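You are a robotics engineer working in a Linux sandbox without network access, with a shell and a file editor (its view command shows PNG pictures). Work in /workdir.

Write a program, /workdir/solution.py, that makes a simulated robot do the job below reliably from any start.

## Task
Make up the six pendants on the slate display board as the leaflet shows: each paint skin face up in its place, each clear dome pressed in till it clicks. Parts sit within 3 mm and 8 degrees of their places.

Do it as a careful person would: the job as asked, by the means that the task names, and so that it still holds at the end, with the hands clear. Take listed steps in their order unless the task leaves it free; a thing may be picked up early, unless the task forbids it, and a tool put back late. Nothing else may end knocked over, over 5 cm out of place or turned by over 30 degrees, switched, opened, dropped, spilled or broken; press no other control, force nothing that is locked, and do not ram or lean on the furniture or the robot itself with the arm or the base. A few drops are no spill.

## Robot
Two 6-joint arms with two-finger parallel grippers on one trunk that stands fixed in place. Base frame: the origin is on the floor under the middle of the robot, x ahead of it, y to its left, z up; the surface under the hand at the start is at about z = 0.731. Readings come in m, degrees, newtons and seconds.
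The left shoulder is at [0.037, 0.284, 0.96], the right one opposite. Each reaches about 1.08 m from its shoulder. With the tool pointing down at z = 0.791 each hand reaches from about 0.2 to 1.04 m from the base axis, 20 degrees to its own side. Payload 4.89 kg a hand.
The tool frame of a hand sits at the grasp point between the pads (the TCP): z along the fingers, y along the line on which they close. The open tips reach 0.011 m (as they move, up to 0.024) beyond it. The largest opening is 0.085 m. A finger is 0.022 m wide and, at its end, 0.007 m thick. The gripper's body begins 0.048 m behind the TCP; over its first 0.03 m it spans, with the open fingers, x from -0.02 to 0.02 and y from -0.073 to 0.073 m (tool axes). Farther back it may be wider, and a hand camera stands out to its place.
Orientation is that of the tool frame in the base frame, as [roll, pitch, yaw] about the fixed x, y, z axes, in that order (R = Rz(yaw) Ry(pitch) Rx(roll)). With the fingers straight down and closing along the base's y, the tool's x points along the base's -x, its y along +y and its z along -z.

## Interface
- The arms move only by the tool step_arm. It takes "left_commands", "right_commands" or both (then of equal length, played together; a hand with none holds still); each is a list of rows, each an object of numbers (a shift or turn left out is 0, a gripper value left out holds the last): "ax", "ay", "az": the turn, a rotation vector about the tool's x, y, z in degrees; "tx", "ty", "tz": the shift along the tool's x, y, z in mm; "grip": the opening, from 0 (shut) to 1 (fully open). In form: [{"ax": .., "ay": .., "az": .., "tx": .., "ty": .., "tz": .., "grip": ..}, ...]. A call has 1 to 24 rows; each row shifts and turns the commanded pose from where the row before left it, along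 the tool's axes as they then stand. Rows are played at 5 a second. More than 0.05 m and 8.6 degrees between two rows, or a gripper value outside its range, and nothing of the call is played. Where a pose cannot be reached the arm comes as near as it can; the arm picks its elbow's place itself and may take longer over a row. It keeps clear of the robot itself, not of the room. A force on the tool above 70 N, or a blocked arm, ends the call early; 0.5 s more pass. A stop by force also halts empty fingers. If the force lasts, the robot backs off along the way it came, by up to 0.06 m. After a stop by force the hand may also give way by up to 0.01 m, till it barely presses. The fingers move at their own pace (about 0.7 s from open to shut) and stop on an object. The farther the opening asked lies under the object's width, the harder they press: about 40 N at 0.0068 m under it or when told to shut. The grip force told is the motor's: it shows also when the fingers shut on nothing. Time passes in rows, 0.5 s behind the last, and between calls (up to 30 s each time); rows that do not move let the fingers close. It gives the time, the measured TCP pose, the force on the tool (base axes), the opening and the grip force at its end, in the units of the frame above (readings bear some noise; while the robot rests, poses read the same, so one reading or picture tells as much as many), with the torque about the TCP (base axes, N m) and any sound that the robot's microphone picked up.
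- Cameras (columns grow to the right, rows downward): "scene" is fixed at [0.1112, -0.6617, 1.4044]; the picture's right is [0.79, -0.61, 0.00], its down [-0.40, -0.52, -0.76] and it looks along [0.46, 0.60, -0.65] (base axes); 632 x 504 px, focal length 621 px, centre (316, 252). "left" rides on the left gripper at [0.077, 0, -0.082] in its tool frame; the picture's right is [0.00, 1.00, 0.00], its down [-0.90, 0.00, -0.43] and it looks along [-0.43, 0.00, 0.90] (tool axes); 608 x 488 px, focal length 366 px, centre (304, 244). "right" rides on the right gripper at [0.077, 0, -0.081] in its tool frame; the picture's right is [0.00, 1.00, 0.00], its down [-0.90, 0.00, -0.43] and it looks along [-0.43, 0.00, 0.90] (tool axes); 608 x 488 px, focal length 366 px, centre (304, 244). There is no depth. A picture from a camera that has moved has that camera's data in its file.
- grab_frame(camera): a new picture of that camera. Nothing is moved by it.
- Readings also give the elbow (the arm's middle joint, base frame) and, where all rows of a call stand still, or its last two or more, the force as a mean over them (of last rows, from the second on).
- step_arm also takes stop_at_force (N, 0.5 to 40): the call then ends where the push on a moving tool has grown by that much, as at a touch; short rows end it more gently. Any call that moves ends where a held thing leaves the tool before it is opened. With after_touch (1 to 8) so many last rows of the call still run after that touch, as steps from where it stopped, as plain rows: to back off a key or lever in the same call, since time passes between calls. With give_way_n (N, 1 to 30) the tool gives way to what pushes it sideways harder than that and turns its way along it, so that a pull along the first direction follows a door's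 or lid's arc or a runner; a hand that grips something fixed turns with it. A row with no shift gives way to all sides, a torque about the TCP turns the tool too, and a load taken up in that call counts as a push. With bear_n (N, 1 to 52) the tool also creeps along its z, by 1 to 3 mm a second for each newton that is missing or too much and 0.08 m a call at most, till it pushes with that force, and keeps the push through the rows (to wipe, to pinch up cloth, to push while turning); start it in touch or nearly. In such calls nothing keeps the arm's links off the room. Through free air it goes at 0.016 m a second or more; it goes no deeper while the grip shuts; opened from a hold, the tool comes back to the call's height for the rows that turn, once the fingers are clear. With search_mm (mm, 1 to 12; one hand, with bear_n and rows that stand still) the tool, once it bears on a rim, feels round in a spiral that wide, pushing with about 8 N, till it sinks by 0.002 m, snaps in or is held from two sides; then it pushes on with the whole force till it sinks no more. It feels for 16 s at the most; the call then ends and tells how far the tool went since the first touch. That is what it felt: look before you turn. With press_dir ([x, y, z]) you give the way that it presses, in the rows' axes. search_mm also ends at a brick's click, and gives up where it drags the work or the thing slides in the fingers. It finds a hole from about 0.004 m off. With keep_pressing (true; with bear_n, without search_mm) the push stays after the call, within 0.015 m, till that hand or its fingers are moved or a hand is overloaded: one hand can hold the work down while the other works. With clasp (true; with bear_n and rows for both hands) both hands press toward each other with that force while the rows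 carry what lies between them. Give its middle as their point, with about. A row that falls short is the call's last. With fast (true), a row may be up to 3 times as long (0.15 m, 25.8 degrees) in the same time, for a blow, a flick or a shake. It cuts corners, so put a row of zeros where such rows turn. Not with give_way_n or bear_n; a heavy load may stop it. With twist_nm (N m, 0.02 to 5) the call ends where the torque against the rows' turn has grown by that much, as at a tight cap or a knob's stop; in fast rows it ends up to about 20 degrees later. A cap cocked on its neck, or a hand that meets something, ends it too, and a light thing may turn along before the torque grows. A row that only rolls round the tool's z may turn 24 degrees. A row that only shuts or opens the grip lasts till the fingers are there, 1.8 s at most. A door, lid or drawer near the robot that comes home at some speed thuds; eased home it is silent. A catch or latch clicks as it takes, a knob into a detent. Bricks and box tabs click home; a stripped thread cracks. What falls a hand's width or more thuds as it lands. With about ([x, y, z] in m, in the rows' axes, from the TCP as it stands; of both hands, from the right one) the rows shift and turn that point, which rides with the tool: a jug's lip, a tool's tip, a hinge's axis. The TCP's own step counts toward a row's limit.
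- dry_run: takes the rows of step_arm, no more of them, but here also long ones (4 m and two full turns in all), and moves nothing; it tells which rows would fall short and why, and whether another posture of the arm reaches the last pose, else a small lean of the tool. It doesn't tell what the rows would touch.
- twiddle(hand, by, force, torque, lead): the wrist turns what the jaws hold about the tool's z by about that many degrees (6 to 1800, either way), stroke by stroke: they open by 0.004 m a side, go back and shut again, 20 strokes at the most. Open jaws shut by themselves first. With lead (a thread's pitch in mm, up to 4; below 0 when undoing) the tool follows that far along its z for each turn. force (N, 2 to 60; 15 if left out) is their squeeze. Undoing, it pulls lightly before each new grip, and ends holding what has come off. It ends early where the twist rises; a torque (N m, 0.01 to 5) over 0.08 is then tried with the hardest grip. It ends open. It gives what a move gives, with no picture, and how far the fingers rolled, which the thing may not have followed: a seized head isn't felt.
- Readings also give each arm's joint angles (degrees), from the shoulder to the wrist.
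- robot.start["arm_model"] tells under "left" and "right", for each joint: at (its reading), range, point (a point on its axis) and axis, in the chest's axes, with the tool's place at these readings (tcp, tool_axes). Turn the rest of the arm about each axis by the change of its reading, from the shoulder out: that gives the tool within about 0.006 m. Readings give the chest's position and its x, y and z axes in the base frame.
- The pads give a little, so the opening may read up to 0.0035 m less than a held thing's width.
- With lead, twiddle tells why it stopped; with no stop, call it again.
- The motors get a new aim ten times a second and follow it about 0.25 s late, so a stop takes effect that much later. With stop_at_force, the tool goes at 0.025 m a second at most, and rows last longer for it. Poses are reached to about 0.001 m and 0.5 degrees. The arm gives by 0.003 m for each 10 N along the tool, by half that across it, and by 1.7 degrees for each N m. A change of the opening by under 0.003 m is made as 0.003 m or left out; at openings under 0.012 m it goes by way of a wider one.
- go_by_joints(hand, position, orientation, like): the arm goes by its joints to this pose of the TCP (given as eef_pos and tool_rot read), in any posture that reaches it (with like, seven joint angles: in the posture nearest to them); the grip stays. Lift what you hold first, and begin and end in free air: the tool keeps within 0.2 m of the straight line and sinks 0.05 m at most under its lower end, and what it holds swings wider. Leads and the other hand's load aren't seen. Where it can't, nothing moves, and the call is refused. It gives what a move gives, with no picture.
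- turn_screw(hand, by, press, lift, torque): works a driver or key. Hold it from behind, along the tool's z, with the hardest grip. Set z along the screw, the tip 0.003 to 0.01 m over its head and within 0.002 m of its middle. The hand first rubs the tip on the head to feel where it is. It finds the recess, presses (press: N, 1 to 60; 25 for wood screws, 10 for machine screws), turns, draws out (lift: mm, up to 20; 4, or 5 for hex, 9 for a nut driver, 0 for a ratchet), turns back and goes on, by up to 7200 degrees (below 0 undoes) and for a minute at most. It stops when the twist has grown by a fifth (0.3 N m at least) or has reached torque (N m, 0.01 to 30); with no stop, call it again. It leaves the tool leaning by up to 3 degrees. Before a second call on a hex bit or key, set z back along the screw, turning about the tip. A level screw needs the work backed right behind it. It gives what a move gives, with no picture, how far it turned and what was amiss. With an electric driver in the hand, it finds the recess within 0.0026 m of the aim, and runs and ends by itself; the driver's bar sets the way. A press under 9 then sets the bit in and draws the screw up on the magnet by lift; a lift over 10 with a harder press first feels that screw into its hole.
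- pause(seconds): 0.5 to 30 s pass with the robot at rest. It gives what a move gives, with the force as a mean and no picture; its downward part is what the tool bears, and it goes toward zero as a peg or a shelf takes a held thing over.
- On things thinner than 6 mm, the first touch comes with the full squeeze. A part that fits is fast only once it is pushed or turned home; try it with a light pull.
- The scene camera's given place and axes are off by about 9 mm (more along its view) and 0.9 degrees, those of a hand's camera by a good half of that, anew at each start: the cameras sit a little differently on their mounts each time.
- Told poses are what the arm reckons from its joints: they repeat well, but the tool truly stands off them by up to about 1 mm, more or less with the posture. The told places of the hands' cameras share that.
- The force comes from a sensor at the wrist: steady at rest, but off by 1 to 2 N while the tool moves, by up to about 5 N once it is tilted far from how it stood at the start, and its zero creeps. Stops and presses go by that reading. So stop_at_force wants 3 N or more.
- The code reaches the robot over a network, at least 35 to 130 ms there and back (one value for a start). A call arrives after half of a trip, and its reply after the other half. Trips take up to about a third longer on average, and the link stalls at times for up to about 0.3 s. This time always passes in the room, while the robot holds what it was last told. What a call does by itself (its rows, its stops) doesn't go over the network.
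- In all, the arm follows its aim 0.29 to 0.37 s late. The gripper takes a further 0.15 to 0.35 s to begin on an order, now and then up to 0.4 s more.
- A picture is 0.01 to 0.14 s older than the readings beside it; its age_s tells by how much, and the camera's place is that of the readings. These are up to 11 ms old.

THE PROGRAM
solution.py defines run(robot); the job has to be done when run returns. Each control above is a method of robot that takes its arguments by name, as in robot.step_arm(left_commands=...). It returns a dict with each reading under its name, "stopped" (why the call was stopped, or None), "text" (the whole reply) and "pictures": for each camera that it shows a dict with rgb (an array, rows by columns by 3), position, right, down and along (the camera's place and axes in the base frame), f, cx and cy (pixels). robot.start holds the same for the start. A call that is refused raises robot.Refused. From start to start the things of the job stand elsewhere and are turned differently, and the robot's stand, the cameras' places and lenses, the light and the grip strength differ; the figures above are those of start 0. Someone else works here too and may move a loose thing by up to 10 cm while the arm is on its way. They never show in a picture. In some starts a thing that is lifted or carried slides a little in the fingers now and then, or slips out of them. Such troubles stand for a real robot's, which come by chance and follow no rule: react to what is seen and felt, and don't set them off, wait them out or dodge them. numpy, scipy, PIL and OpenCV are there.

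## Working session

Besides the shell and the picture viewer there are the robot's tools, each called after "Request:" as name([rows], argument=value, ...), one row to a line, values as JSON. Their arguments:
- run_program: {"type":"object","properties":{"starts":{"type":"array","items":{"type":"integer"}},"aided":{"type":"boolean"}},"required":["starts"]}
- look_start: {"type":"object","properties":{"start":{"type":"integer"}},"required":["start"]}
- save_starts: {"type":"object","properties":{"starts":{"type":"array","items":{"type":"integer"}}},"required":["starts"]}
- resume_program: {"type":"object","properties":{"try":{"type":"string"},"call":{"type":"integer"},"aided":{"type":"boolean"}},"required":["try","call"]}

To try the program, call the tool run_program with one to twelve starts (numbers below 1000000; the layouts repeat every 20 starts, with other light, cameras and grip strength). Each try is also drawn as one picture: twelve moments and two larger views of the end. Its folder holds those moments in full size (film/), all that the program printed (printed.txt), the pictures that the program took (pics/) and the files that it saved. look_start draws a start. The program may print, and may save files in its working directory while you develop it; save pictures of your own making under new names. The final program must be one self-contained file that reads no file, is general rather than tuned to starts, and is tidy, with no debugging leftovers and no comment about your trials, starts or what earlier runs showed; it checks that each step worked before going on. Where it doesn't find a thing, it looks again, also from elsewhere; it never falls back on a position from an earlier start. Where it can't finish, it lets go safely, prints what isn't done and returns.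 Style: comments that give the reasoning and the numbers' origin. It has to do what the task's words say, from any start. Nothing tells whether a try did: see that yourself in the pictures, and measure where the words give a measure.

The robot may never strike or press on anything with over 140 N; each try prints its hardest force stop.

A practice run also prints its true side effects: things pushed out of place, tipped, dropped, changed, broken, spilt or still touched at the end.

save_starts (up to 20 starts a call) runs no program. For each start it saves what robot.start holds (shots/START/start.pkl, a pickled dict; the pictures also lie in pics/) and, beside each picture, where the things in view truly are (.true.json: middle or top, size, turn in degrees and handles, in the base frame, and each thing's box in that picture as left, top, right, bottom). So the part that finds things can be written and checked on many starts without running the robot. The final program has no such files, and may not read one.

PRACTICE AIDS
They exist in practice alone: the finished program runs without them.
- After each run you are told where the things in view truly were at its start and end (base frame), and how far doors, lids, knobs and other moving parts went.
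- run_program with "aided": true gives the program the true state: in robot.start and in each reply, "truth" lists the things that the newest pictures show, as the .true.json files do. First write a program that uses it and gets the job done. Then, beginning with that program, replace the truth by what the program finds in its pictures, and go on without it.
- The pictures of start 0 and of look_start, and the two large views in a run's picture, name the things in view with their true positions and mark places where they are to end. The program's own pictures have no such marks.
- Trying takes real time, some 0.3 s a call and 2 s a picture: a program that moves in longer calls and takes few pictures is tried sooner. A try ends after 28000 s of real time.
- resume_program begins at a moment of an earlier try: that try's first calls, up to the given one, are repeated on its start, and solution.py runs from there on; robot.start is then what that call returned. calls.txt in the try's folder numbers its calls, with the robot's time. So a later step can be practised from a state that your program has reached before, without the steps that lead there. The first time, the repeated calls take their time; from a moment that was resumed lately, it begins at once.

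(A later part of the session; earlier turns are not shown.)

```bash
cd /workdir; head -c 29000 src/p5.py
```

```text
# ------------------------------------------------------------------- the job

# How far above its foot the tips hold a part: a little more than it sinks into its seat.
# Skin and dome have too low a side for that; they are let go in the bezel's mouth.
BITE = {STRIP: 6.5, BEZEL: 5.5, SKIN: 0.3, DOME: 3.2}
# How far under its width the grip is asked to close: 7 gives the full force.
SQUEEZE = {STRIP: 7, BEZEL: 7, SKIN: 4, DOME: 7}


def grasp(shape, yaw, lean, along=0, higher=0):
    """A tool pose in the part's frame. A leaning hand holds with the lower corner of its pads."""
    inset = 10 * np.sqrt(abs(lean) / 45)
    height = BITE[shape] + higher + (10 - inset) * np.sin(np.radians(abs(lean)))
    return (flat(along, 0, height, yaw) @ DOWN @ pose(turn=(0, lean, 0))
            @ pose((np.sign(lean) * inset, 0, -tip_of(shape.width))))


class Seat:
    """A place that the leaflet shows a part in."""

    def __init__(self, name, shape, parent, local, colour=None):
        self.name, self.shape, self.colour = name, shape, colour
        self.parent, self.local = parent, local
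        self.part, self.tries = None, 0

    @property
    def holder(self):
        return self.parent.part

    @property
    def yaw(self):
        return self.parent.yaw if self.parent else yaw_of(self.part.pose)

    @property
    def pose(self):
        return flat(*apply(self.holder.pose, self.local[:3, 3]), self.yaw)

    @property
    def depth(self):
        return self.holder.shape.height - self.local[2, 3]

    def choices(self):
        """The poses that fill it; only a dome may be turned at will."""
        return [self.pose @ flat(0, 0, 0, yaw) for yaw in range(0, 360, 30 if self.shape is DOME else 360)]


def plain_ways(part):
    """The ways to hold a part: tool poses at the part and relative to its place, and costs."""
    shape = part.shape
    options = np.array(list(itertools.product(
        range(0, 360, 15 if shape.round else 180), (0, 8, -8, 16, -16, 28, -28, 40),
        (0,) if shape.round else (0, 25, -25, 50, -50),
        (0,) if part.level else (0.3 - BITE[shape], 0, 1.8))))
    grasps = np.array([grasp(shape, *option) for option in options])
    _, lean, along, higher = options.T
    return part.pose @ grasps, grasps, abs(lean) + 0.3 * abs(along) + 4 * higher


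def turning_ways(part):
    """The like for an overturned part. The hand grips it across a level diameter and swings
    from one lean to another; tilted by less than 70, a part that is let go falls on its foot.
    At the table the camera limits the lean to -50, and the wrist to 65."""
    shape, (x, y, _) = part.shape, part.pose[:3, 2]
    base = flat(*part.middle - shape.middle, np.degrees(np.arctan2(y, x)))
    leans, ways = (0, 25, -25, 45, -50, 65), []
    for yaw, first, second in itertools.product(range(0, 360, 15), leans, leans):
        pick, release = base @ grasp(shape, yaw, first), grasp(shape, 0, second)
        in_hand = inv(pick) @ part.pose
        loop = apply(part.pose, (0, 27, 2)) - part.middle
        pinched = shape is BEZEL and abs(loop @ pick[:3, 1]) > 15 and loop[2] > -8
        if abs(in_hand[1, 2]) < 0.1 and not pinched:
            left = tilt_of(release @ in_hand)
            if left < 67 or first == second == 0:  # the latter only brings it into the open
                ways.append((pick, raised(release, -shape.bottom(release @ in_hand)),
                             0.3 * (abs(first) + abs(second)) + left))
    return [np.array(column) for column in zip(*ways)]


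class Transfer:
    """The best way for one arm to take a part to one of some places, and what it costs."""

    # The lowest points of the camera and of the gripper's body when the hand leans.
    BULGES = [(85, 25, -80), (85, -25, -80), (-40, 0, -80), (-45, 0, -150), (-60, 0, -240)]

    def __init__(self, arm, part, places):
        shape, table = part.shape, arm.table
        self.arm, self.part = arm, part
        picks, releases, cost = part.overturned and turning_ways(part) or plain_ways(part)
        # The fingers' outsides, opened by 3 mm a side, at the grip and on the way down to it.
        half, tip = shape.width / 2 + 3, tip_of(shape.width)
        fingers = carried(picks, [(x, side * (half + y), tip - z) for side in (-1, 1)
                                  for x in (-11, -4, 4, 11)
                                  for y, z in ((0, 0), (7, 0), (14, 10), (16, 25), (25, 42))])
        fingers = np.hstack([fingers + (0, 0, rise) for rise in (0.8, 10)])
        gaps = np.where(fingers[..., 2].min(axis=1) > table.z, 12.0, 0)
        for thing in table.neighbours(part):
            # A finger that stays above a thing is not in its way, however near.
            over = fingers[..., 2] > apply(thing.pose, thing.shape.hull)[:, 2].max()
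            gaps = np.minimum(gaps, np.where(over, 12, thing.distance(fingers)).min(axis=1))
        turns, failures = arm.posture(picks)[3], part.failures.count(arm)
        cost += (self.cramp(picks) + np.where(gaps < 0.5, np.inf, 1.5 * (12 - gaps))
                 + 100 * abs(picks[:, 2, 1]) + 0.02 * abs(turns - arm.posture(arm.aim[None])[3])
                 # After each failure, the hand tries from another side.
                 + min(3, failures) * (5 + 5 * np.cos(np.radians(2 * turns + 137 * failures))))
        costs = [cost + self.cramp(tools) + 0.01 * abs(arm.posture(tools)[3] - turns)
                 for tools in np.array(places)[:, None] @ releases]
        self.choice, best = np.unravel_index(np.argmin(costs), np.shape(costs))
        self.cost, self.grasp = np.min(costs), inv(part.pose) @ picks[best]
        self.place = places[self.choice] @ releases[best] @ inv(self.grasp)
        self.opening = shape.width + 6 + np.clip(gaps[best] - 2, 0, 8)

    def cramp(self, tools):
        """A cost for working at these poses: none with ample room, endless without any."""
        arm, bulges = self.arm, carried(tools, self.BULGES)
        room = np.minimum(*(arm.room(raised(tools, rise), alone=True) for rise in (0, 50)))
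        # Nothing on the table stands higher than the finished pendants, at 46 mm.
        low = bulges[..., 2] < arm.table.z + 46
        low[low] = arm.table.bareness(bulges[low], self.part) < 40
        return np.where((room < 2) | low.any(axis=1), np.inf, 0.4 * np.maximum(0, 30 - room))


class Job:
    """The leaflet's steps, and the skills that they take."""

    TRIES = 16  # rounds for one seat before it is given up

    def __init__(self, robot):
        self.robot, self.table = robot, Table()
        self.arm, other = Arm(robot, "left", self.table), Arm(robot, "right", self.table)
        self.arm.other, other.other = other, self.arm
        self.board = Seat("board", BOARD, None, None)
        strips = [Seat(f"{row} strip", STRIP, self.board, recess)
                  for row, recess in zip(("upper", "lower"), RECESSES)]
        bezels, skins, domes = [], [], []
        for strip, colours in zip(strips, COLOURS):
            for pocket, colour in zip(POCKETS, colours):
                bezels.append(Seat(f"bezel of the {colour} pendant", BEZEL, strip, pocket))
                skins.append(Seat(f"{colour} skin", SKIN, bezels[-1], SKIN_SEAT, colour))
                domes.append(Seat(f"dome of the {colour} pendant", DOME, bezels[-1], DOME_SEAT))
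        self.seats = strips + bezels + skins + domes
        self.part = None  # the one being worked on
        self.first_hold = None  # its pose in the tool when the fingers closed
        self.missed = None  # where a part was last looked for
        self.patterns = {}  # each skin's marbling, the right way up

    # -- getting to know the table

    def survey(self):
        """Look round from above the start, where there is room, then find the board."""
        table, views = self.table, []
        for arm in (self.arm, self.arm.other):
            arm.travel(flat(arm.aim[0, 3] - 60, arm.aim[1, 3], table.z + 410) @ DOWN, OPEN)
            home = arm.aim[:3, 3]
            for yaw, lean in ((0, 25), (0, -20), (arm.side * 80, 0), (0, 0)):
                path = between(arm.aim, flat(*home, yaw) @ DOWN @ pose(turn=(0, lean, 0)))
                if arm.room(path).min() >= min(0, arm.room([arm.aim])[0] - 3):
                    arm.follow(path + path[-1:])
                views.append(arm.picture())
        self.map(views)
        further = self.sweep(self.arm.aim[:3, 3], 800, 470)
        while not (table.all(BOARD) and table.leaflets):
            views.append(next(further, None))
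            if views[-1] is None:
                raise Trouble("the board and its leaflet were not found")
            self.map(views[-1:])
        self.board.part = table.all(BOARD)[0]
        table.surveyed, table.z = True, self.board.part.pose[2, 3]
        for arm in (self.arm.other, self.arm):  # now, while the board is bare
            self.attempt(self.use, arm)
        # With the true height and camera, the same pictures give a better map.
        table.seen[:] = table.green[:] = False
        for thing in table.things:
            thing.sighting = np.inf
        self.map(views)
        for view in views:
            table.spot_round(view)
        self.attempt(self.look, self.board.part.middle, 300)
        # Board and rest look the same both ways round; "up" is the way toward the leaflet.
        for thing in table.all(BOARD) + table.all(REST):
            backward = thing.pose[:3, 1] @ table.frame[:3, 0] < 0
            thing.pose = flat(*thing.pose[:2, 3], table.z, yaw_of(thing.pose) + 180 * backward)

    def map(self, views):
        for view in views:
            self.table.chart(view)
            self.table.spot_large(view)
        self.table.find_leaflets()

    def switch_to(self, arm):
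        arm.other.park()
        self.arm = arm

    def use(self, arm):
        """Let this arm work, after calibrating it on the best thing that it can get round."""
        self.switch_to(arm)
        for attempt in range(6):
            if arm.calibrated:
                return
            anchors = [thing for thing in self.table.things if thing.shape in (BOARD, STRIP, REST)
                       and not any(seat.part and seat.holder is thing for seat in self.seats)]
            anchors.sort(key=lambda thing: max(200, abs(norm(thing.pose[:2, 3] - arm.base[:2]) - 600)))
            anchor = anchors[attempt // 2 % len(anchors)]
            if not self.attempt(arm.calibrate, anchor):
                self.attempt(self.look, anchor.middle, 350)
            elif not arm.other.calibrated:
                self.table.z = anchor.pose[2, 3]  # at first, all these stand on the top
        if not arm.calibrated:
            raise Trouble(f"the {arm.name} camera could not be calibrated")

    def look(self, point, distance):
        view = self.arm.look_at(point, distance)
        if view is None:
            raise Trouble("the hand cannot get a view of the place")
        self.table.spot(view)

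    def sweep(self, centre, radius, distance):
        """Views that cover the table round a point, working outward, by whichever arm can."""
        points = [point for point in self.table.lattice(0.6 * distance, 0.25 * distance)
                  if norm((point - centre)[:2]) < radius] or [centre]
        for arm in (self.arm, self.arm.other):
            pending, points = points, []
            while pending:
                pending.sort(key=lambda at: norm((at - centre)[:2]) + norm((at - arm.aim[:3, 3])[:2]))
                point, view = pending.pop(0), None
                if len(arm.viewpoints(point, distance, 0, alone=True)):
                    self.switch_to(arm)
                    view = arm.look_at(point, distance)
                if view:
                    yield view
                else:
                    points.append(point)

    def find(self, seat):
        """A loose part for a seat: the nearest that is known, else one searched for, first
        round the place where one went missing, then everywhere, then from closer up."""
        views = itertools.chain(*(self.sweep(self.missed, radius, distance) for radius, distance in
                                  ((0, 320), (260, 300), (750, 380), (750, 240))))
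        while True:
            parts = [part for part in self.table.all(seat.shape)
                     if not part.seated and part.colour == seat.colour]
            if parts:
                # One that has fallen comes first, as it may be in the way.
                return min(parts, key=lambda part: (len(part.failures) // 3, part.level,
                                                    apart(part.pose, seat.pose)))
            view = next(views, None)
            if view is None:
                seat.tries += self.TRIES // 2
                raise Trouble("no such part was found")
            self.table.spot(view)

    # -- taking a part

    def direct(self, part, seat):
        """The better arm's transfer of a part into a seat; changing arms costs a little."""
        return min((Transfer(arm, part, seat.choices()) for arm in (self.arm, self.arm.other)),
                   key=lambda transfer: (transfer.cost + 8 * (transfer.arm is not self.arm),
                                         norm(part.middle - transfer.arm.base)))

    def plan(self, part, seat):
        """The transfer to make next, if any, and whether it ends in the seat. If no arm can do
        that in one grip, or the part does not lie on its foot, it first goes to a free spot."""
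        transfer = self.direct(part, seat)
        if part.level and not part.overturned and transfer.cost < 55:
            return transfer, True
        front = self.board.part.middle - 120 * self.table.frame[:3, 0]
        spots = sorted(self.table.free_spots(part),
                       key=lambda at: norm(at - front) + 0.7 * norm(at - part.middle))
        makeshift = None
        for spot, arm in itertools.product(spots[:150:3], (self.arm, self.arm.other)):
            transfer = Transfer(arm, part, [flat(*spot, yaw) for yaw in range(0, 360, 30)])
            there = Thing(part.shape, flat(*spot, yaw_of(transfer.place)))
            if (transfer.cost < np.inf and apart(there.pose, part.pose) > 60
                    and self.direct(there, seat).cost < 30):
                if tilt_of(transfer.place) < 70:
                    return transfer, False
                makeshift = makeshift or transfer
        return makeshift, False

    def stand_over(self, *stance):
        """Bring an upright hand over a point, changing arms if need be; returns that arm."""
        if len(self.arm.stands(*stance)) == 0 < len(self.arm.other.stands(*stance)):
            self.use(self.arm.other)
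        self.arm.stand_over(*stance)
        return self.arm

    def drag(self, part):
        """Draw a part that the fingers cannot get round into the open, under their shut tips."""
        shape, hull = part.shape, apply(part.pose, part.shape.hull)
        hindrances = [thing for thing in self.table.neighbours(part) if thing.top > hull[:, 2].min() + 2]

        def freedom(yaw):
            way = hull + np.outer((10, 20, 30), flat(0, 0, 0, yaw)[:3, 1])[:, None]
            inward = apply(inv(self.table.frame), way)[..., 0] - self.table.low[0] - 30
            gaps = [thing.beside(way) for thing in hindrances] + [self.table.room(way) - 80, inward]
            return np.minimum(np.min(gaps, axis=2), 30).sum() + 3 * np.min(gaps)

        yaw = max(range(0, 360, 15), key=freedom)
        arm = self.stand_over((*part.middle[:2], hull[:, 2].max()), (yaw, yaw + 180), 0)
        arm.lower(10 + np.ptp(hull[:, 2]))
        shift = pose(30 * flat(0, 0, 0, yaw)[:3, 1])
        arm.play([arm.aim] * 3 + between(arm.aim, shift @ arm.aim, stride=3), bear_n=TOUCH)
        part.pose, part.spread = shift @ part.pose, 45
        arm.rise(CARRY)

    def examine(self, transfer):
        """Measure a part from two sides, and take note of what lies round it."""
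        part, table = transfer.part, self.table
        self.missed = part.middle
        distance = part.spread + (170 if part.shape.round else 270)
        views = self.arm.look_twice(part.middle, distance, 40, yaw_of(part.pose @ transfer.grasp))
        if not table.locate(views, part):
            table.forget(part)
            self.look(self.missed, 330)
            raise Trouble("the part is no longer where it was seen")
        table.spot(views[0], large=not (part.shape.round and part.level), keep=part)
        if part.shape is SKIN:
            self.orient(part, least_glare(views, part.pose))

    def orient(self, skin, view):
        """Give a skin's pose the turn of its marbling. On the rest, that stands as in the
        leaflet; anywhere else, it is compared with how it looked there."""
        rests = self.table.all(REST)
        posted = skin.level and abs(skin.pose[2, 3] - self.table.z - POST.height) < 0.1
        if posted or skin.colour not in self.patterns:
            yaw = yaw_of(rests[0].pose) if rests else yaw_of(self.table.frame) - 90
            skin.pose = skin.pose @ flat(0, 0, 0, yaw - yaw_of(skin.pose))
            self.patterns[skin.colour] = pattern_of(view, skin.pose)
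        else:
            likeness = (pattern_of(view, skin.pose) * self.patterns[skin.colour].conj()).sum(axis=0)
            skin.pose = skin.pose @ flat(0, 0, 0, np.argmax(np.fft.irfft(likeness, 360)))

    def pick(self, transfer):
        arm, part, shape = self.arm, transfer.part, transfer.part.shape
        goal = part.pose @ transfer.grasp
        tips = apply(goal, [(x, 0, tip_of(shape.width)) for x in (-10, 10)])
        above = apply(part.pose, shape.hull)[:, 2].max() - tips[:, 2].min() + 6
        arm.travel(raised(goal, above + 32), OPEN)
        arm.grip(transfer.opening)
        arm.arrive(raised(goal, above), 2)
        if not part.overturned:  # from so steep a lean the camera would add nothing
            where, score = fit([arm.picture()], shape.edges, part.pose, LYING, 6)
            if score < 0.33:
                part.spread = 45
                raise Trouble("the part is not under the fingers")
            part.pose, goal = where, where @ transfer.grasp
        if apart(goal, arm.pose) > 0.8:
            arm.arrive(raised(goal, above), 0.7)
        arm.lower(above, 3)
        if arm.pose[2, 3] - goal[2, 3] > 2:
            raise Trouble("the fingers met something on the way down")
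        arm.grip(shape.width - SQUEEZE[shape])
        arm.held, arm.in_hand = part, inv(arm.pose) @ part.pose
        if not arm.holding():
            arm.let_go()
            raise Trouble("the fingers did not close on the part")
        arm.in_hand[1, 3] -= apply(arm.in_hand, shape.middle)[1]  # the pads have centred it
        if not part.overturned:
            where, score = fit([arm.picture()], shape.edges, arm.pose @ arm.in_hand,
                               np.array([2, 1, 0.1, 0.2, 0.2, 3]), 3)
            if score > 0.42:
                arm.in_hand = inv(arm.pose) @ where
        self.first_hold = arm.in_hand
        arm.rise(CARRY + 15 * part.overturned)

    def check_hold(self):
        """Measure how the part sits in the fingers, where its weight may have drawn it down.
        Returns the view with the part masked, for measuring what is below."""
        arm, part, view = self.arm, self.arm.held, self.arm.picture()
        leeway = np.array([0.3, 0.3, 2, 1, 1, 0.5] if part.shape.round else [1, 0.5, 2, 1, 6, 0.5])
        where, score = max((fit([view], part.shape.edges, raised(arm.pose @ self.first_hold, -drop),
                                leeway, 0) for drop in (0, 1.5, 3, 4.5, 6)), key=SCORE)
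        if score > 0.42:
            arm.in_hand = inv(arm.pose) @ where
            arm.in_hand[2, 3] = max(arm.in_hand[2, 3], self.first_hold[2, 3])
        part.pose = arm.pose @ arm.in_hand
        return view.without([part])

    # -- putting it down

    def carry(self, place, aside=0):
        """Bring the held part over a place, or so far beside it toward the camera's side."""
        arm, shape = self.arm, self.arm.held.shape
        for share in (1, 0.5, 0):
            goal = place @ inv(arm.in_hand)
            goal[:2, 3] += share * aside * unit(goal[:2, 0])
            goal[2, 3] += self.table.z + CARRY - BITE[shape] - shape.bottom(place)
            if arm.room([goal])[0] > 0:
                break
        arm.travel(goal)
        arm.follow([goal])

    def lay_down(self, place):
        """Set the held part on the bare table."""
        arm, part = self.arm, self.arm.held
        self.carry(place)
        self.check_hold()
        arm.follow(between(arm.aim, raised(place @ inv(arm.in_hand), 26), stride=20))
        arm.lower(28, 3)
        arm.let_go()
        part.pose = flat(*place[:2, 3], self.table.z, yaw_of(place))
        part.level, part.spread = tilt_of(place) < 5, 22 + int(tilt_of(place) / 2)
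        arm.rise(CARRY)

    def locate_holder(self, seat, views):
        """Measure what the seat is part of; says whether it is where it should be."""
        holder = seat.holder
        edges, others = holder.shape.edges, []
        if holder.shape is BEZEL:
            edges = edges[edges[:, 2] == BEZEL.height]  # the rest is hidden by pocket and skin
        else:
            others = [other.part for other in self.seats if other.part and other.holder is holder]
        views = [view.without(others) for view in views]
        where, score = max((fit(views, edges, holder.pose, LYING, slide) for slide in (0, 7)), key=SCORE)
        if score > 0.5:
            yaw = seat.yaw if holder.shape is BEZEL else yaw_of(where)
            holder.pose = flat(*where[:2, 3], holder.pose[2, 3], yaw)
        return score > 0.5

    def insert(self, seat, choice):
        """Lower the held part into its seat and let go."""
        arm, shape = self.arm, seat.shape
        # From a little aside, the camera sees past a round part, or to the end of a recess.
        self.carry(seat.choices()[choice], -32 if shape.round else 45)
        if not self.locate_holder(seat, [self.check_hold()]):
            raise Trouble(f"the {seat.holder.shape.name} is not where it was")
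        self.carry(seat.choices()[choice])
        depth = min(seat.depth, BITE[shape])  # by then the part or the fingers have come down

        def probe(shift):
            """Lower the part so far off the seat's middle; returns how deep it gets."""
            goal = seat.choices()[choice] @ inv(arm.in_hand) @ pose((*shift, 0))
            arm.arrive(raised(goal, seat.depth + 8))
            arm.lower(8 + depth + 1.5)
            sunk = seat.holder.top - (arm.pose @ arm.in_hand)[2, 3]
            if sunk < -5:
                raise Trouble("something lies on the seat")
            return sunk

        # Seats have 0.6 mm of play or more, so probes 1 mm apart cannot all miss.
        depths = {}
        for shift in ((0, 0), (1, 0), (-1, 0), (0, 1), (0, -1), (2, 0), (-2, 0)):
            depths[shift] = probe(shift)
            # A part that has slid down unseen seems to stop short, but less so in its seat.
            if depths[shift] - min(0, *depths.values()) > depth - 1.4 or shape is SKIN:
                break
        else:
            probe(max(depths, key=lambda shift: depths[shift] - 0.5 * norm(shift)))
        arm.let_go()
        arm.rise(CARRY)

    def sits(self, seat, part):
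        """Look whether a part is in its seat, well within 3 mm and 8 degrees."""
        views = self.arm.look_twice(seat.pose[:3, 3], 190 if part.shape.round else 290, 35)
        if not self.table.locate(views, part):
            return False
        self.locate_holder(seat, [view.without([] if part.shape is SKIN else [part]) for view in views])
        error = offset(seat.pose @ pose(part.shape.middle), part.pose @ pose(part.shape.middle))
        if part.shape is SKIN:
            self.orient(part, least_glare(views, part.pose))
            error[3:] = 0  # the shiny wall blurs its tilt, but so low down it must lie flat
        return norm(error[:2]) < 1.8 and error[2] < (1.8 if part.shape.round else 3) and norm(error[3:]) < 6

    def gather(self, seat):
        """Push a skin or dome that hangs on the rim into the mouth: the fingers close on
        the bezel's axis just above the rim, from two directions."""
        narrow, wide = seat.shape.width + 0.6, 62
        point = apply(seat.holder.pose, (0, 0, BEZEL.height + 0.8 + tip_of(narrow) - tip_of(wide)))
        for yaw in (seat.yaw + 45, seat.yaw - 45):
            arm = self.stand_over(point, (yaw, yaw + 180), wide)
            if not arm.lower(10, 2):
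                arm.grip(narrow)
                arm.grip(narrow + 10)
            arm.rise(CARRY)

    def press(self, seat):
        """Press a dome home with the shut fingertips; says whether it clicked."""
        home = apply(seat.pose, (0, 0, DOME.height))
        arm = self.stand_over(home, yaw_of(self.arm.aim) + np.arange(0, 360, 30), 0)
        # In the mouth a dome stands 1.5 mm proud; on the rim it would be 4.7.
        if arm.lower(12) and arm.pose[2, 3] - tip_of(0) - home[2] < 3.2:
            for force in (14, 26, 38, 52):  # push fits take up to 45 N
                if force > 14 and "snap" in arm.heard:
                    break
                arm.play([arm.aim] * 6, bear_n=force)
            # The arm has yielded by about 0.5 mm for each newton, which is taken back first.
            arm.play(between(arm.aim, raised(arm.aim, 36), stride=12) + [raised(arm.aim, 36)])
        arm.rise(CARRY)
        return "snap" in arm.heard + arm.other.heard

    def accept(self, seat, part):
        """Note that a part sits in its seat."""
        x, y = (part.pose if seat.shape in (STRIP, BEZEL) else seat.pose)[:2, 3]
        part.pose = flat(x, y, seat.pose[2, 3], yaw_of(part.pose))
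        seat.part, part.seated, part.level = part, True, True
        self.arm.heard = self.arm.other.heard = ""
        self.table.things = [part] + [thing for thing in self.table.things
                                      if thing.shape is not part.shape or apart(thing.pose, part.pose) > 12]

    def secure(self, seat, part):
        """See to it that a part which has come down on its seat sits in it; says whether it does."""
        for second in (False, True) if seat.holder.shape is BEZEL else (False,):
            if second:
                self.gather(seat)
            if self.press(seat) if seat.shape is DOME else self.sits(seat, part):
                self.accept(seat, part)
                return True
        return False

    # -- the loop

    def fill(self, seat):
        """One round for a seat: fetch a part and put it in, or at least nearer."""
        part = self.part = self.find(seat)
        transfer = self.direct(part, seat)
        for _ in range(3):
            self.use(transfer.arm)
            self.examine(transfer)
            if apart(part.pose, seat.pose) < 12 and self.secure(seat, part):
                return
            transfer, final = self.plan(part, seat)
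            if transfer is None:
                self.drag(part)
                return
            if transfer.arm is self.arm:
                break
        self.use(transfer.arm)
        self.pick(transfer)
        if not final:
            self.lay_down(transfer.place)
            return
        self.insert(seat, transfer.choice)
        if not self.secure(seat, part):
            part.level = False
            raise Trouble("the part does not sit in its seat")

    def recover(self, seat):
        """After trouble, empty the hand safely and take a fresh look at the work."""
        arm, part = self.arm, self.part
        arm.rise(CARRY)
        if arm.held:
            held = arm.pose @ arm.in_hand
            places = [pose(spot - (*held[:2, 3], part.shape.bottom(held))) @ held
                      for spot in self.table.free_spots(part)]
            places = [place for place in places if arm.room([place @ inv(arm.in_hand)])[0] > 20]
            if places:
                self.lay_down(min(places, key=lambda place: apart(place, arm.pose)))
            else:
                arm.lower(CARRY, 3)
                arm.let_go()
                arm.rise(CARRY)
            self.look(self.board.part.middle, 350)
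            self.follow_board()
            empty = not any(other.part for other in self.seats if other.parent is seat.parent)
            if empty and seat.parent.parent and not self.sits(seat.parent, seat.holder):
                seat.holder.seated, seat.holder.spread, seat.parent.part = False, 80, None
        elif part and part.spread > 45 and apart(part.pose, seat.pose) < 25:
            self.secure(seat, part)  # it may have fallen right into its seat
        # A dome that has fallen into the mouth cannot be seen there, only felt.
        if seat.shape is DOME and not seat.part and self.press(seat):
            self.accept(seat, Thing(DOME, seat.pose))

    def follow_board(self):
        """What sits on the board goes along if that is moved."""
        for seat in self.seats:
     
```

```bash
cd /workdir; tail -c +29001 src/p5.py; cat src/dbg.py src/x_flip.py src/x_drop.py dev/off.py
```

```text
       if seat.part and apart(seat.part.pose, seat.pose) > 3:
                seat.part.pose = seat.pose

    def next_seat(self):
        """The first open seat in the leaflet's order that has all its parts under it."""
        for index, seat in enumerate(self.seats):
            under = [other for other in self.seats[:index] if other.shape is SKIN and other.parent is seat.parent]
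            if not seat.part and seat.tries < self.TRIES and all(other.part for other in under + [seat.parent]):
                return seat
        return None

    def attempt(self, step, *arguments):
        """Run a step; says whether it went through."""
        try:
            step(*arguments)
        except (Trouble, self.robot.Refused) as trouble:
            print("Trouble:", trouble)
            return False
        return True

    def work(self):
        if any(self.attempt(self.survey) for _ in range(2)):
            self.missed = self.board.part.pose[:3, 3]
            while seat := self.next_seat():
                seat.tries, self.part = seat.tries + 1, None
                if not self.attempt(self.fill, seat):
                    if self.part:
                        self.part.failures.append(self.arm)
                    any(self.attempt(self.recover, seat) for _ in range(3))
                self.follow_board()
        self.attempt(self.arm.rise, 150)
        missing = [seat.name for seat in self.seats if not seat.part]
        print("Not done: " + ", ".join(missing) if missing else "All six pendants are made up.")


def run(robot):
    Job(robot).work()


import pickle,time,sys,traceback
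LOG=open('log.txt','w');SH=[];ST={'t':0,'t0':time.time()}
def log(*a): print('%6.1f'%ST['t'],*a,file=LOG,flush=True)
np.set_printoptions(precision=2,suppress=True,linewidth=220)
def P(w): return '(%.1f %.1f %.1f y%.1f t%.1f)'%(*w[:3,3],yaw_of(w),tilt_of(w))
def pic(self):
    r=self.robot.grab_frame(camera=self.name);p=r["pictures"][self.name];ST['truth']=r.get('truth') or []
    d=dict(p,hand=self.name,tcp=(self.pose[:3,3]/1000,self.pose[:3,:3]),width=self.opening/1000,cal=offset(np.eye(4),self.mount_error),calibrated=self.calibrated,truth=r.get('truth'),z=self.table.z,
           things=[(t.shape.name,t.pose.copy(),t.colour,t.seated) for t in self.table.things],held=self.held and (self.held.shape.name,self.in_hand.copy()),
           frame=(self.table.frame,self.table.low,self.table.high,self.table.leaflets))
    d['why']='/'.join(f.name for f in traceback.extract_stack()[-7:-1] if f.name not in('w','attempt','work','look_at','look_from','<genexpr>'))
    with open('shots.pkl','ab') as f: pickle.dump(d,f)
    SH.append(0);v=View(p,self);v.idx=len(SH)-1
    return v
Arm.picture=pic
def near(w,name):
    o=[]
    for t in ST.get('truth',[]):
        if 'centre' in t and name in t['name']:
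            c=np.array(t['centre'])*1000
            if name=='bezel': c=c-apply(flat(0,0,0,t['yaw']),(0,4.8,0))
            if norm(c[:2]-w[:2,3])<20: o.append('TRUE d(%.1f %.1f) foot%.0f y%d t%d'%(*(w[:2,3]-c[:2]),t['foot_top_z'][0]*1000,t['yaw'],t['tilt']))
    return ' '.join(o)
def wrap(cls,name,post):
    f=getattr(cls,name)
    def w(*a,**k):
        r=f(*a,**k);m=post(r,*a,**k)
        if m: log(name,m)
        return r
    setattr(cls,name,w)
_fit=fit;FITS=[]
def fit(*a,**k):
    r=_fit(*a,**k);FITS.append(r);del FITS[:-40];return r
def rd(r,s,rep):
    ST['t']=rep['time'];ST['F']=rep[s.name+'_ft_force']
    st=rep.get('stopped')
    if rep.get('heard') or (st and 'as was asked' not in st): return '%s %s F%s'%(rep.get('heard'),st,ST['F'])
wrap(Arm,'read',rd)
wrap(Arm,'calibrate',lambda r,s,t:'%s %s on %s %s %s'%(s.name,offset(np.eye(4),s.mount_error),t.shape.name,P(t.pose),near(t.pose,t.shape.name)))
wrap(Arm,'lower',lambda r,s,*a:'touch %s tips %.1f'%(r,apply(s.pose,(0,0,tip_of(s.opening)))[2]-s.table.z)+(' foot %.1f'%((s.pose@s.in_hand)[2,3]-s.table.z) if s.held else ''))
wrap(Job,'survey',lambda r,s:'z %.1f '%s.table.z+' '.join('%s(%d,%d)'%(t.colour or t.shape.name,*t.pose[:2,3]) for t in s.table.things))
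wrap(Job,'find',lambda r,s,seat:'=== %s try %d #%d %s'%(seat.name,seat.tries,len(SH),P(r.pose)))
wrap(Job,'examine',lambda r,s,t:'#%d %s level %s %s'%(len(SH)-1,P(t.part.pose),t.part.level,near(t.part.pose,t.part.shape.name)))
_pick=Job.pick
def pick(s,t,*a):
    log('pick',t.arm.name,'cost %.1f open %.0f tool'%(t.cost,t.opening),P(t.part.pose@t.grasp),'->',P(t.place@t.grasp))
    FITS.clear()
    try: return _pick(s,t,*a)
    finally: log('picked #%d'%(len(SH)-1),' '.join('%s %.2f'%(P(f[0]),f[1]) for f in FITS),FITS and near(FITS[-1][0],t.part.shape.name))
Job.pick=pick
_ch=Job.check_hold
def ch(s,*a):
    b=s.arm.in_hand.copy();FITS.clear();r=_ch(s,*a);h=s.arm.in_hand
    log('hold #%d w%.1f'%(r.idx,s.arm.opening),'at',h[:3,3],'d',h[:3,3]-b[:3,3],'rot',b[:3,:3]@offset(b,h)[3:],'sc %.2f %.2f'%(FITS[0][1],max(f[1] for f in FITS)));return r
Job.check_hold=ch
wrap(Job,'locate_holder',lambda r,s,seat,v:'#%d %s %.2f %s'%(v[0].idx,P(FITS[-1][0]),FITS[-1][1],near(FITS[-1][0],seat.holder.shape.name)))
wrap(Job,'sits',lambda r,s,seat,p:'%s #%d %s %.2f %s'%(r,len(SH)-1,offset(seat.pose,p.pose),0,near(p.pose,p.shape.name)))
wrap(Job,'press',lambda r,s,seat:str(r))
wrap(Job,'drag',lambda r,s,p:'DRAGGED '+P(p.pose))
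_loc=Table.locate
def loc(s,v,p):
    m='LOC %s %d %d %.0f %.0f %.0f %s %d'%(p.shape.name,v[0].idx,v[1].idx,*p.middle[:2],yaw_of(p.pose),p.colour,p.spread);sp=p.spread
    r=_loc(s,v,p)
    if sp>22 or not r or not p.level and tilt_of(p.pose)>5: log(m,r)
    return r
Table.locate=loc
wrap(Job,'gather',lambda r,s,seat:'GATHERED')
wrap(Job,'lay_down',lambda r,s,p:'LAID '+P(p))
_print=print
def print(*a,**k):
    if 'file' not in k:
        log('PRINT #%d'%len(SH),*a)
        if a[0]=='Trouble:': return
    _print(*a,**k)
def run(robot):
    try: Job(robot).work()
    except BaseException: log(traceback.format_exc());raise
    finally: log('END real %.0f cpu %.0f pics %d'%(time.time()-ST['t0'],time.process_time(),len(SH)))

def work(self):
    self.survey();t=self.table;self.missed=self.board.part.middle
    def ex(part,seat):
        tr=self.direct(part,seat);self.use(tr.arm);self.examine(tr)
    def turn(part,seat):
        t0=time.time();tr,_=self.plan(part,seat);log('PLAN %.1fs'%(time.time()-t0),tr and P(tr.place))
        if tr is None: raise Trouble('noplan')
        self.use(tr.arm);self.pick(tr);self.lay_down(tr.place)
    def flip(p): p.pose=p.pose@pose(p.shape.middle,(0,180,0))@pose(-p.shape.middle)
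    def one(seat):
        part=self.part=self.find(seat);part.failures+=[None]*6;ex(part,seat);flip(part);turn(part,seat);ex(part,seat)
        if part.shape is SKIN and not part.overturned: flip(part)
        if part.overturned: turn(part,seat);ex(part,seat)
    for k in (14,2,8,15,3,9,16,10,17):
        if not self.attempt(one,self.Z(k)):
            self.attempt(self.arm.rise,CARRY)
            if self.arm.held: self.arm.lower(80,3);self.arm.let_go();self.arm.rise(CARRY)
def Z(self,k):
    s=self.seats[k];return Seat(s.name,s.shape,self.board,flat(0,0,25),s.colour)
Job.work=work;Job.Z=Z

import random
_init=Job.__init__
def init(self,robot):
    _init(self,robot);step=robot.step_arm;rnd=random.Random(int(1e5*robot.start['left_eef_pos'][0])+int(robot.start['pictures']['left']['rgb'].sum()));left={}
    class R:
        def __getattr__(s,n): return getattr(robot,n)
        def step_arm(s,**k):
            arm=self.arm;key=arm.name+'_commands'
            if arm.held and list(k)==[key] and len(k[key])>2:
                p=arm.aim;rows=k[key]
                for i,r in enumerate(rows):
                    p=nudged(p,np.array([r[a] for a in('tx','ty','tz','ax','ay','az')]))
                    d=np.hypot(r['tx'],r['ty']);over=self.board.part.beside(p[None,:3,3])[0]<10
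                    if d>8 and rnd.random()<(DROP if over else DROP/4) and left.get(id(arm.held),0)<1:
                        left[id(arm.held)]=left.get(id(arm.held),0)+1
                        rows=rows[:i+3];rows[i]['grip']=(arm.held.shape.width+7)/85
                        log('INJECT',arm.held.shape.name)
                        rep=step(**{key:rows+[{'tx':0}]*2});rep['stopped']='injected';return rep
            return step(**k)
    self.arm.robot=self.arm.other.robot=R()
Job.__init__=init
DROP=0.12
import pickle,sys,time
from sol import *
from mont import mont
np.set_printoptions(precision=2,suppress=True,linewidth=170)
cv2.setNumThreads(1)
class FA:
    def __init__(s,cal=np.zeros(6),c=False): s.mount_error=pose(cal[:3],cal[3:]);s.calibrated=c
def mk(s,a):
    a.pose=pose(s['tcp'][0]*1000);a.pose[:3,:3]=s['tcp'][1];a.opening=s['width']*1000
    return View(s,a)
def draw(v,items,sc=1,box=None,mask=True,gain=1.3):
    im=np.clip(v.rgb*gain,0,255).astype(np.uint8)
    if mask: im[cv2.morphologyEx(v.clear,cv2.MORPH_GRADIENT,np.ones((2,2),np.uint8))>0]=(0,120,255)
    im=cv2.resize(im,None,fx=sc,fy=sc,interpolation=cv2.INTER_CUBIC)
    for e,w,*lab in items:
        t=Trace(v,e,w)
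        if not t.usable: continue
        uv=v.project(apply(w,t.points))
        for u,k in zip(uv,t.weights): cv2.circle(im,tuple(np.round((u+.5)*sc-.5).astype(int)),1 if sc>1 else 0,(255,0,0) if k<.4 else (255,255,0),-1)
        if lab: cv2.putText(im,lab[0],tuple((uv.mean(0)*sc+[-20,-18]).astype(int)),0,.4,(255,80,255),1)
    if box:
        c=(v.project(apply(items[0][1],[[0,0,5]]))[0]*sc).astype(int);im=np.pad(im,((box,box),(box,box),(0,0)))[max(0,c[1]):c[1]+2*box,max(0,c[0]):c[0]+2*box]
    return im
def load(run):
    S=[]
    with open('/workdir/runs/%s/shots.pkl'%run,'rb') as f:
        while True:
            try: S.append(pickle.load(f))
            except Exception: return S
SHAPES={s.name:s for s in (BOARD,STRIP,BEZEL,SKIN,DOME,REST,MAT)}
def state(s):
    v=mk(s,FA(s['cal'],s['calibrated']));t=Table();t.z=s['z'];t.frame,t.low,t.high,t.leaflets=s['frame'];t.surveyed=True
    for n,w,c,se in s['things']:
        th=Thing(SHAPES[n],w,c);th.seated=se;t.things.append(th)
    return v,t
KEY={'strip':'display strip','bezel':'bezel','skin':'skin disc','dome':'dome','board':'display board'}
def trues(s,name):
    o=[]
    for t in s['truth'] or []:
        if 'centre' in t and KEY[name] in t['name']:
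            c=np.array(t['centre'])*1000.
            if name=='bezel': c=c-apply(flat(0,0,0,t['yaw']),(0,4.8,0))
            o.append(dict(t,c=c,pose=flat(c[0],c[1],t['foot_top_z'][0]*1000,t['yaw'])))
    return o
def runs(*pre):
    import glob
    return [d.split('/')[-1] for p in pre for d in sorted(glob.glob('/workdir/runs/%s*'%p))]
class FR:
    Refused=ValueError
    def __init__(s,n): s.start=pickle.load(open('/workdir/shots/%d/start.pkl'%(n%20),'rb'))
def job(run,i,S=None):
    S=S or load(run);j=Job(FR(int(run.split('start')[1])));v,t=state(S[i]);keep=t.frame,t.low,t.high
    for s in S[:i]:
        if s['why'].endswith('survey') or 'survey/sweep' in s['why']:
            cal=[x['cal'] for x in S if x['hand']==s['hand']][-1];t.chart(mk(s,FA(cal,True)))
    t.frame,t.low,t.high=keep;j.table=j.arm.table=j.arm.other.table=t;j.board.part=t.all(BOARD)[0]
    for a in (j.arm,j.arm.other):
        B=a.bays();a.bay=a.pose=a.aim=[b for b,r in zip(B,a.room(B)) if r>10][0]
    for seat in j.seats:
        if seat.parent.part:
            for th in t.all(seat.shape):
                if th.seated and apart(th.pose,seat.pose)<8: seat.part=th
    return j
def cases(name,*pre):
    import glob
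    for p in pre or ('',):
        for f in sorted(glob.glob('sets/%s*'%p)):
            for c in pickle.load(open(f,'rb')):
                if c[2]==name: yield c
```

```bash
cd /workdir/dev; cat t47.py; echo ------; cat t29.py; echo -----; cat t41.py; echo ----; cat ed.py; echo ---; cat mkset.py; ls sets; ls ../runs | tr '\n' ' '; df -h . | tail -1
```

```text
from off import *
R0={(r[0],r[1]):r for r in pickle.load(open('t45.pkl','rb'))};R=[]
def feats(V,mid):
    G=[];D=[]
    for v in V:
        g=v.logs.mean(2);c=v.project(mid);rad=17.3*v.focus/apply(inv(v.camera),mid)[2]
        h=int(rad*1.3);p=cv2.getRectSubPix(g,(2*h+1,2*h+1),tuple(c));yy,xx=np.mgrid[-h:h+1,-h:h+1];rr=np.hypot(xx,yy)/rad
        k=cv2.getStructuringElement(cv2.MORPH_ELLIPSE,(7,7))
        top=cv2.morphologyEx(p,cv2.MORPH_TOPHAT,k);bl=cv2.morphologyEx(p,cv2.MORPH_BLACKHAT,k)
        G.append(np.percentile(top[rr<.8],97)-np.percentile(bl[rr<.8],80))
        d=unit(v.project(mid+unit((v.eye-mid)*(1,1,0)))-c);a=np.arctan2(d[1],d[0])
        def rim(a0): return np.median([sample(bl,np.array([[h+rad*q*np.cos(t),h+rad*q*np.sin(t)] for q in np.arange(.7,1.25,.02)])).max() for t in a0+np.radians(np.arange(-40,41,8))])
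        D.append(rim(a)-rim(a+np.pi))
    return G,D
for r,j,n,p,lv,a,b in cases('dome'):
    V=[state(a)[0],state(b)[0]];mid=np.r_[p[:2],p[2]+(7.5 if p[4]<90 else -7.5)]
    R.append((R0[r,j],*feats(V,mid)))
im=np.full((600,1200,3),255,np.uint8)
for (r,j,s0,g0,s1,g1,t,e,e2),G,D in R:
    fl=g0>3.8 and e>18 and (r,j)!=('201',140)
    c=(255,0,0) if e<18 else (0,0,255) if e2<0 else (0,140,0)
    q=(int(50+min(.5,max(G))*2000),int(400-np.clip(np.mean(D),-.19,.38)*1000));cv2.circle(im,q,5 if fl else 3,c,1 if fl else -1)
    if (max(G)<.1)!=fl: cv2.putText(im,'%s#%d'%(r,j),(q[0]+4,q[1]),0,.36,c,1)
cv2.line(im,(0,400),(1200,400),(0,0,0))
for g in np.arange(0,.5,.05): cv2.putText(im,'%.2f'%g,(int(40+g*2000),590),0,.5,(0,0,0))
mont([im],1,'/workdir/pics/a.png',1)
------
from off import *
import sol
def pairs(*pre):
    for r in runs(*pre):
        S=load(r)
        for l in open('/workdir/runs/%s/log.txt'%r):
            w=l.split()
            if len(w)>1 and w[1]=='PAIR': yield r,S,w[2],int(w[3]),int(w[4]),*map(float,w[5:8]),None if w[8]=='None' else w[8]
if __name__=='__main__':
  for r,S,name,i,j,x,y,yaw,col in pairs('014','015'):
    if name not in sys.argv[1:]: continue
    v,tb=state(S[j]);v0,_=state(S[i]);sh=SHAPES[name]
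    p=min(tb.all(sh),key=lambda t:norm(t.middle[:2]-(x,y)));t0=time.time();F=[]
    f0=sol.fit
    def f(*a,**k): r=f0(*a,**k);F.append((*r,a[2]));return r
    sol.fit=f;ok=tb.locate([v0,v],p);sol.fit=f0
    T=[t for s in S[i:j+1] for t in trues(s,name) if norm(t['c'][:2]-(x,y))<22]
    b=max(F,key=SCORE) if F else (p.pose,0,p.pose)
    print(r[-3:],i,name,ok,p.level,p.colour,'d',T and apply(b[0],sh.middle)-T[0]['c'],'tilt %.0f from %.0f dyaw %.0f'%(tilt_of(b[0]),tilt_of(b[2]),wrapped(yaw_of(p.pose)-T[0]['yaw']) if T else 999),np.array([f[1] for f in F[:10]]),'%.1fs'%(time.time()-t0),'base %.0f'%np.degrees(np.arccos(unit(v.eye-p.middle)@unit(v0.eye-p.middle))))
-----
from off import *
import sol
C={}
def go(r,i,name,spread=80,colour=None,show=None):
    r=runs(r[:3]+'_start'+r[3:])[0]
    if r not in C: C.clear();C[r]=load(r)
    S=C[r];j=i+1;assert 'look_twice' in S[i]['why'] and 'look_twice' in S[j]['why'],(S[i]['why'],S[j]['why'])
    v,tb=state(S[j]);v0,_=state(S[i]);sh=SHAPES[name]
    ax=lambda v:v.camera[:3,:3]@pose(turn=(13,0,0))[:3,2]
    p=min(tb.all(sh),key=lambda t:sum(norm(np.cross(t.middle-w.eye,ax(w))) for w in(v,v0)));p.spread=spread;t0=time.time();F=[]
    m0=Table.matches
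    def m(*a): r=m0(*a);F.append(['%.2f t%.0f z%.0f'%(s,tilt_of(w),apply(w,sh.middle)[2]-tb.z) for w,s,_ in r]);return r
    Table.matches=m;ok=tb.locate([v0,v],p);Table.matches=m0
    print(r[-3:],i,name,ok,'tilt %.0f'%tilt_of(p.pose),p.level,p.colour or '',F,'%.1fs'%(time.time()-t0),[(p.middle-t['c'],t['tilt']) for t in trues(S[j],name) if norm(t['c']-p.middle)<20])
    if show is not None: show+=[np.ascontiguousarray(draw(w,[(sh.edges,p.pose)],2.5,120,False)) for w in(v0,v)]
    return p
if __name__=='__main__':
    I=[]
    for r,i,n in [('018212',78,'bezel'),('017109',79,'bezel'),('017109',103,'bezel'),('017117',52,'bezel'),('017108',216,'dome'),('017114',294,'dome'),('017114',392,'dome'),('017116',357,'dome'),('017119',194,'skin')]:
        for k in (0,1,-1):
            try: go(r,i+k,n,show=I);break
            except AssertionError as e: print(e)
    mont(I,6,'/workdir/pics/a.png',1)
----
def sub(f,a,b):
    f='/workdir/src/'+f+'.py';s=open(f).read();assert s.count(a)==1,(f,s.count(a),a);open(f,'w').write(s.replace(a,b))
def cut(f,a,b,new=''):
    f='/workdir/src/'+f+'.py';s=open(f).read();assert s.count(a)==1,(f,s.count(a),a);i=s.index(a);j=s.index(b,i);open(f,'w').write(s[:i]+new+s[j:])
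---
from off import *
import re
# all successful examine pairs -> sets/RUN.pkl
import os;os.makedirs('sets',exist_ok=True)
for r in runs(*sys.argv[1:]):
    S=load(r);out=[];name=None
    for l in open('/workdir/runs/%s/log.txt'%r):
        if '===' in l: name=[n for n in('strip','bezel','skin','dome') if n in l][0]
        m=re.search(r'examine #(\d+) \((\S+) (\S+) (\S+) y(\S+) t(\S+)\) level (\w+)',l)
        if m:
            j=int(m[1]);out.append((r[-3:],j,name,np.array([float(m[k]) for k in range(2,7)]),m[7]=='True',S[j-1],S[j]))
    pickle.dump(out,open('sets/%s.pkl'%r,'wb'));del S
016_start103.pkl
016_start118.pkl
017_start108.pkl
017_start109.pkl
017_start114.pkl
017_start116.pkl
017_start117.pkl
017_start119.pkl
018_start200.pkl
018_start201.pkl
018_start202.pkl
018_start204.pkl
018_start205.pkl
018_start206.pkl
018_start207.pkl
018_start210.pkl
018_start211.pkl
018_start212.pkl
018_start213.pkl
018_start215.pkl
021_start207.pkl
002_start1 003_start0 004_start0 005_start20 005_start21 005_start22 005_start23 005_start24 005_start25 005_start26 005_start27 005_start28 005_start29 006_start30 006_start31 006_start32 006_start33 006_start34 006_start35 006_start36 006_start37 006_start38 006_start39 007_start0 007_start25 007_start38 008_start0 009_start41 009_start42 009_start44 009_start45 009_start46 009_start49 009_start51 009_start54 009_start55 009_start57 009_start58 009_start59 010_start0 010_start41 011_start41 012_start100 012_start101 012_start102 012_start103 012_start104 012_start105 012_start106 012_start107 013_start100 013_start102 013_start103 013_start105 013_start107 013_start114 014_start102 015_start100 015_start103 015_start105 015_start118 016_start103 016_start118 017_start108 017_start109 017_start114 017_start116 017_start117 017_start119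 018_start200 018_start201 018_start202 018_start204 018_start205 018_start206 018_start207 018_start210 018_start211 018_start212 018_start213 018_start215 019_start207 020_start207 021_start207 /dev/vda        252G   14G   68G  18% /
```

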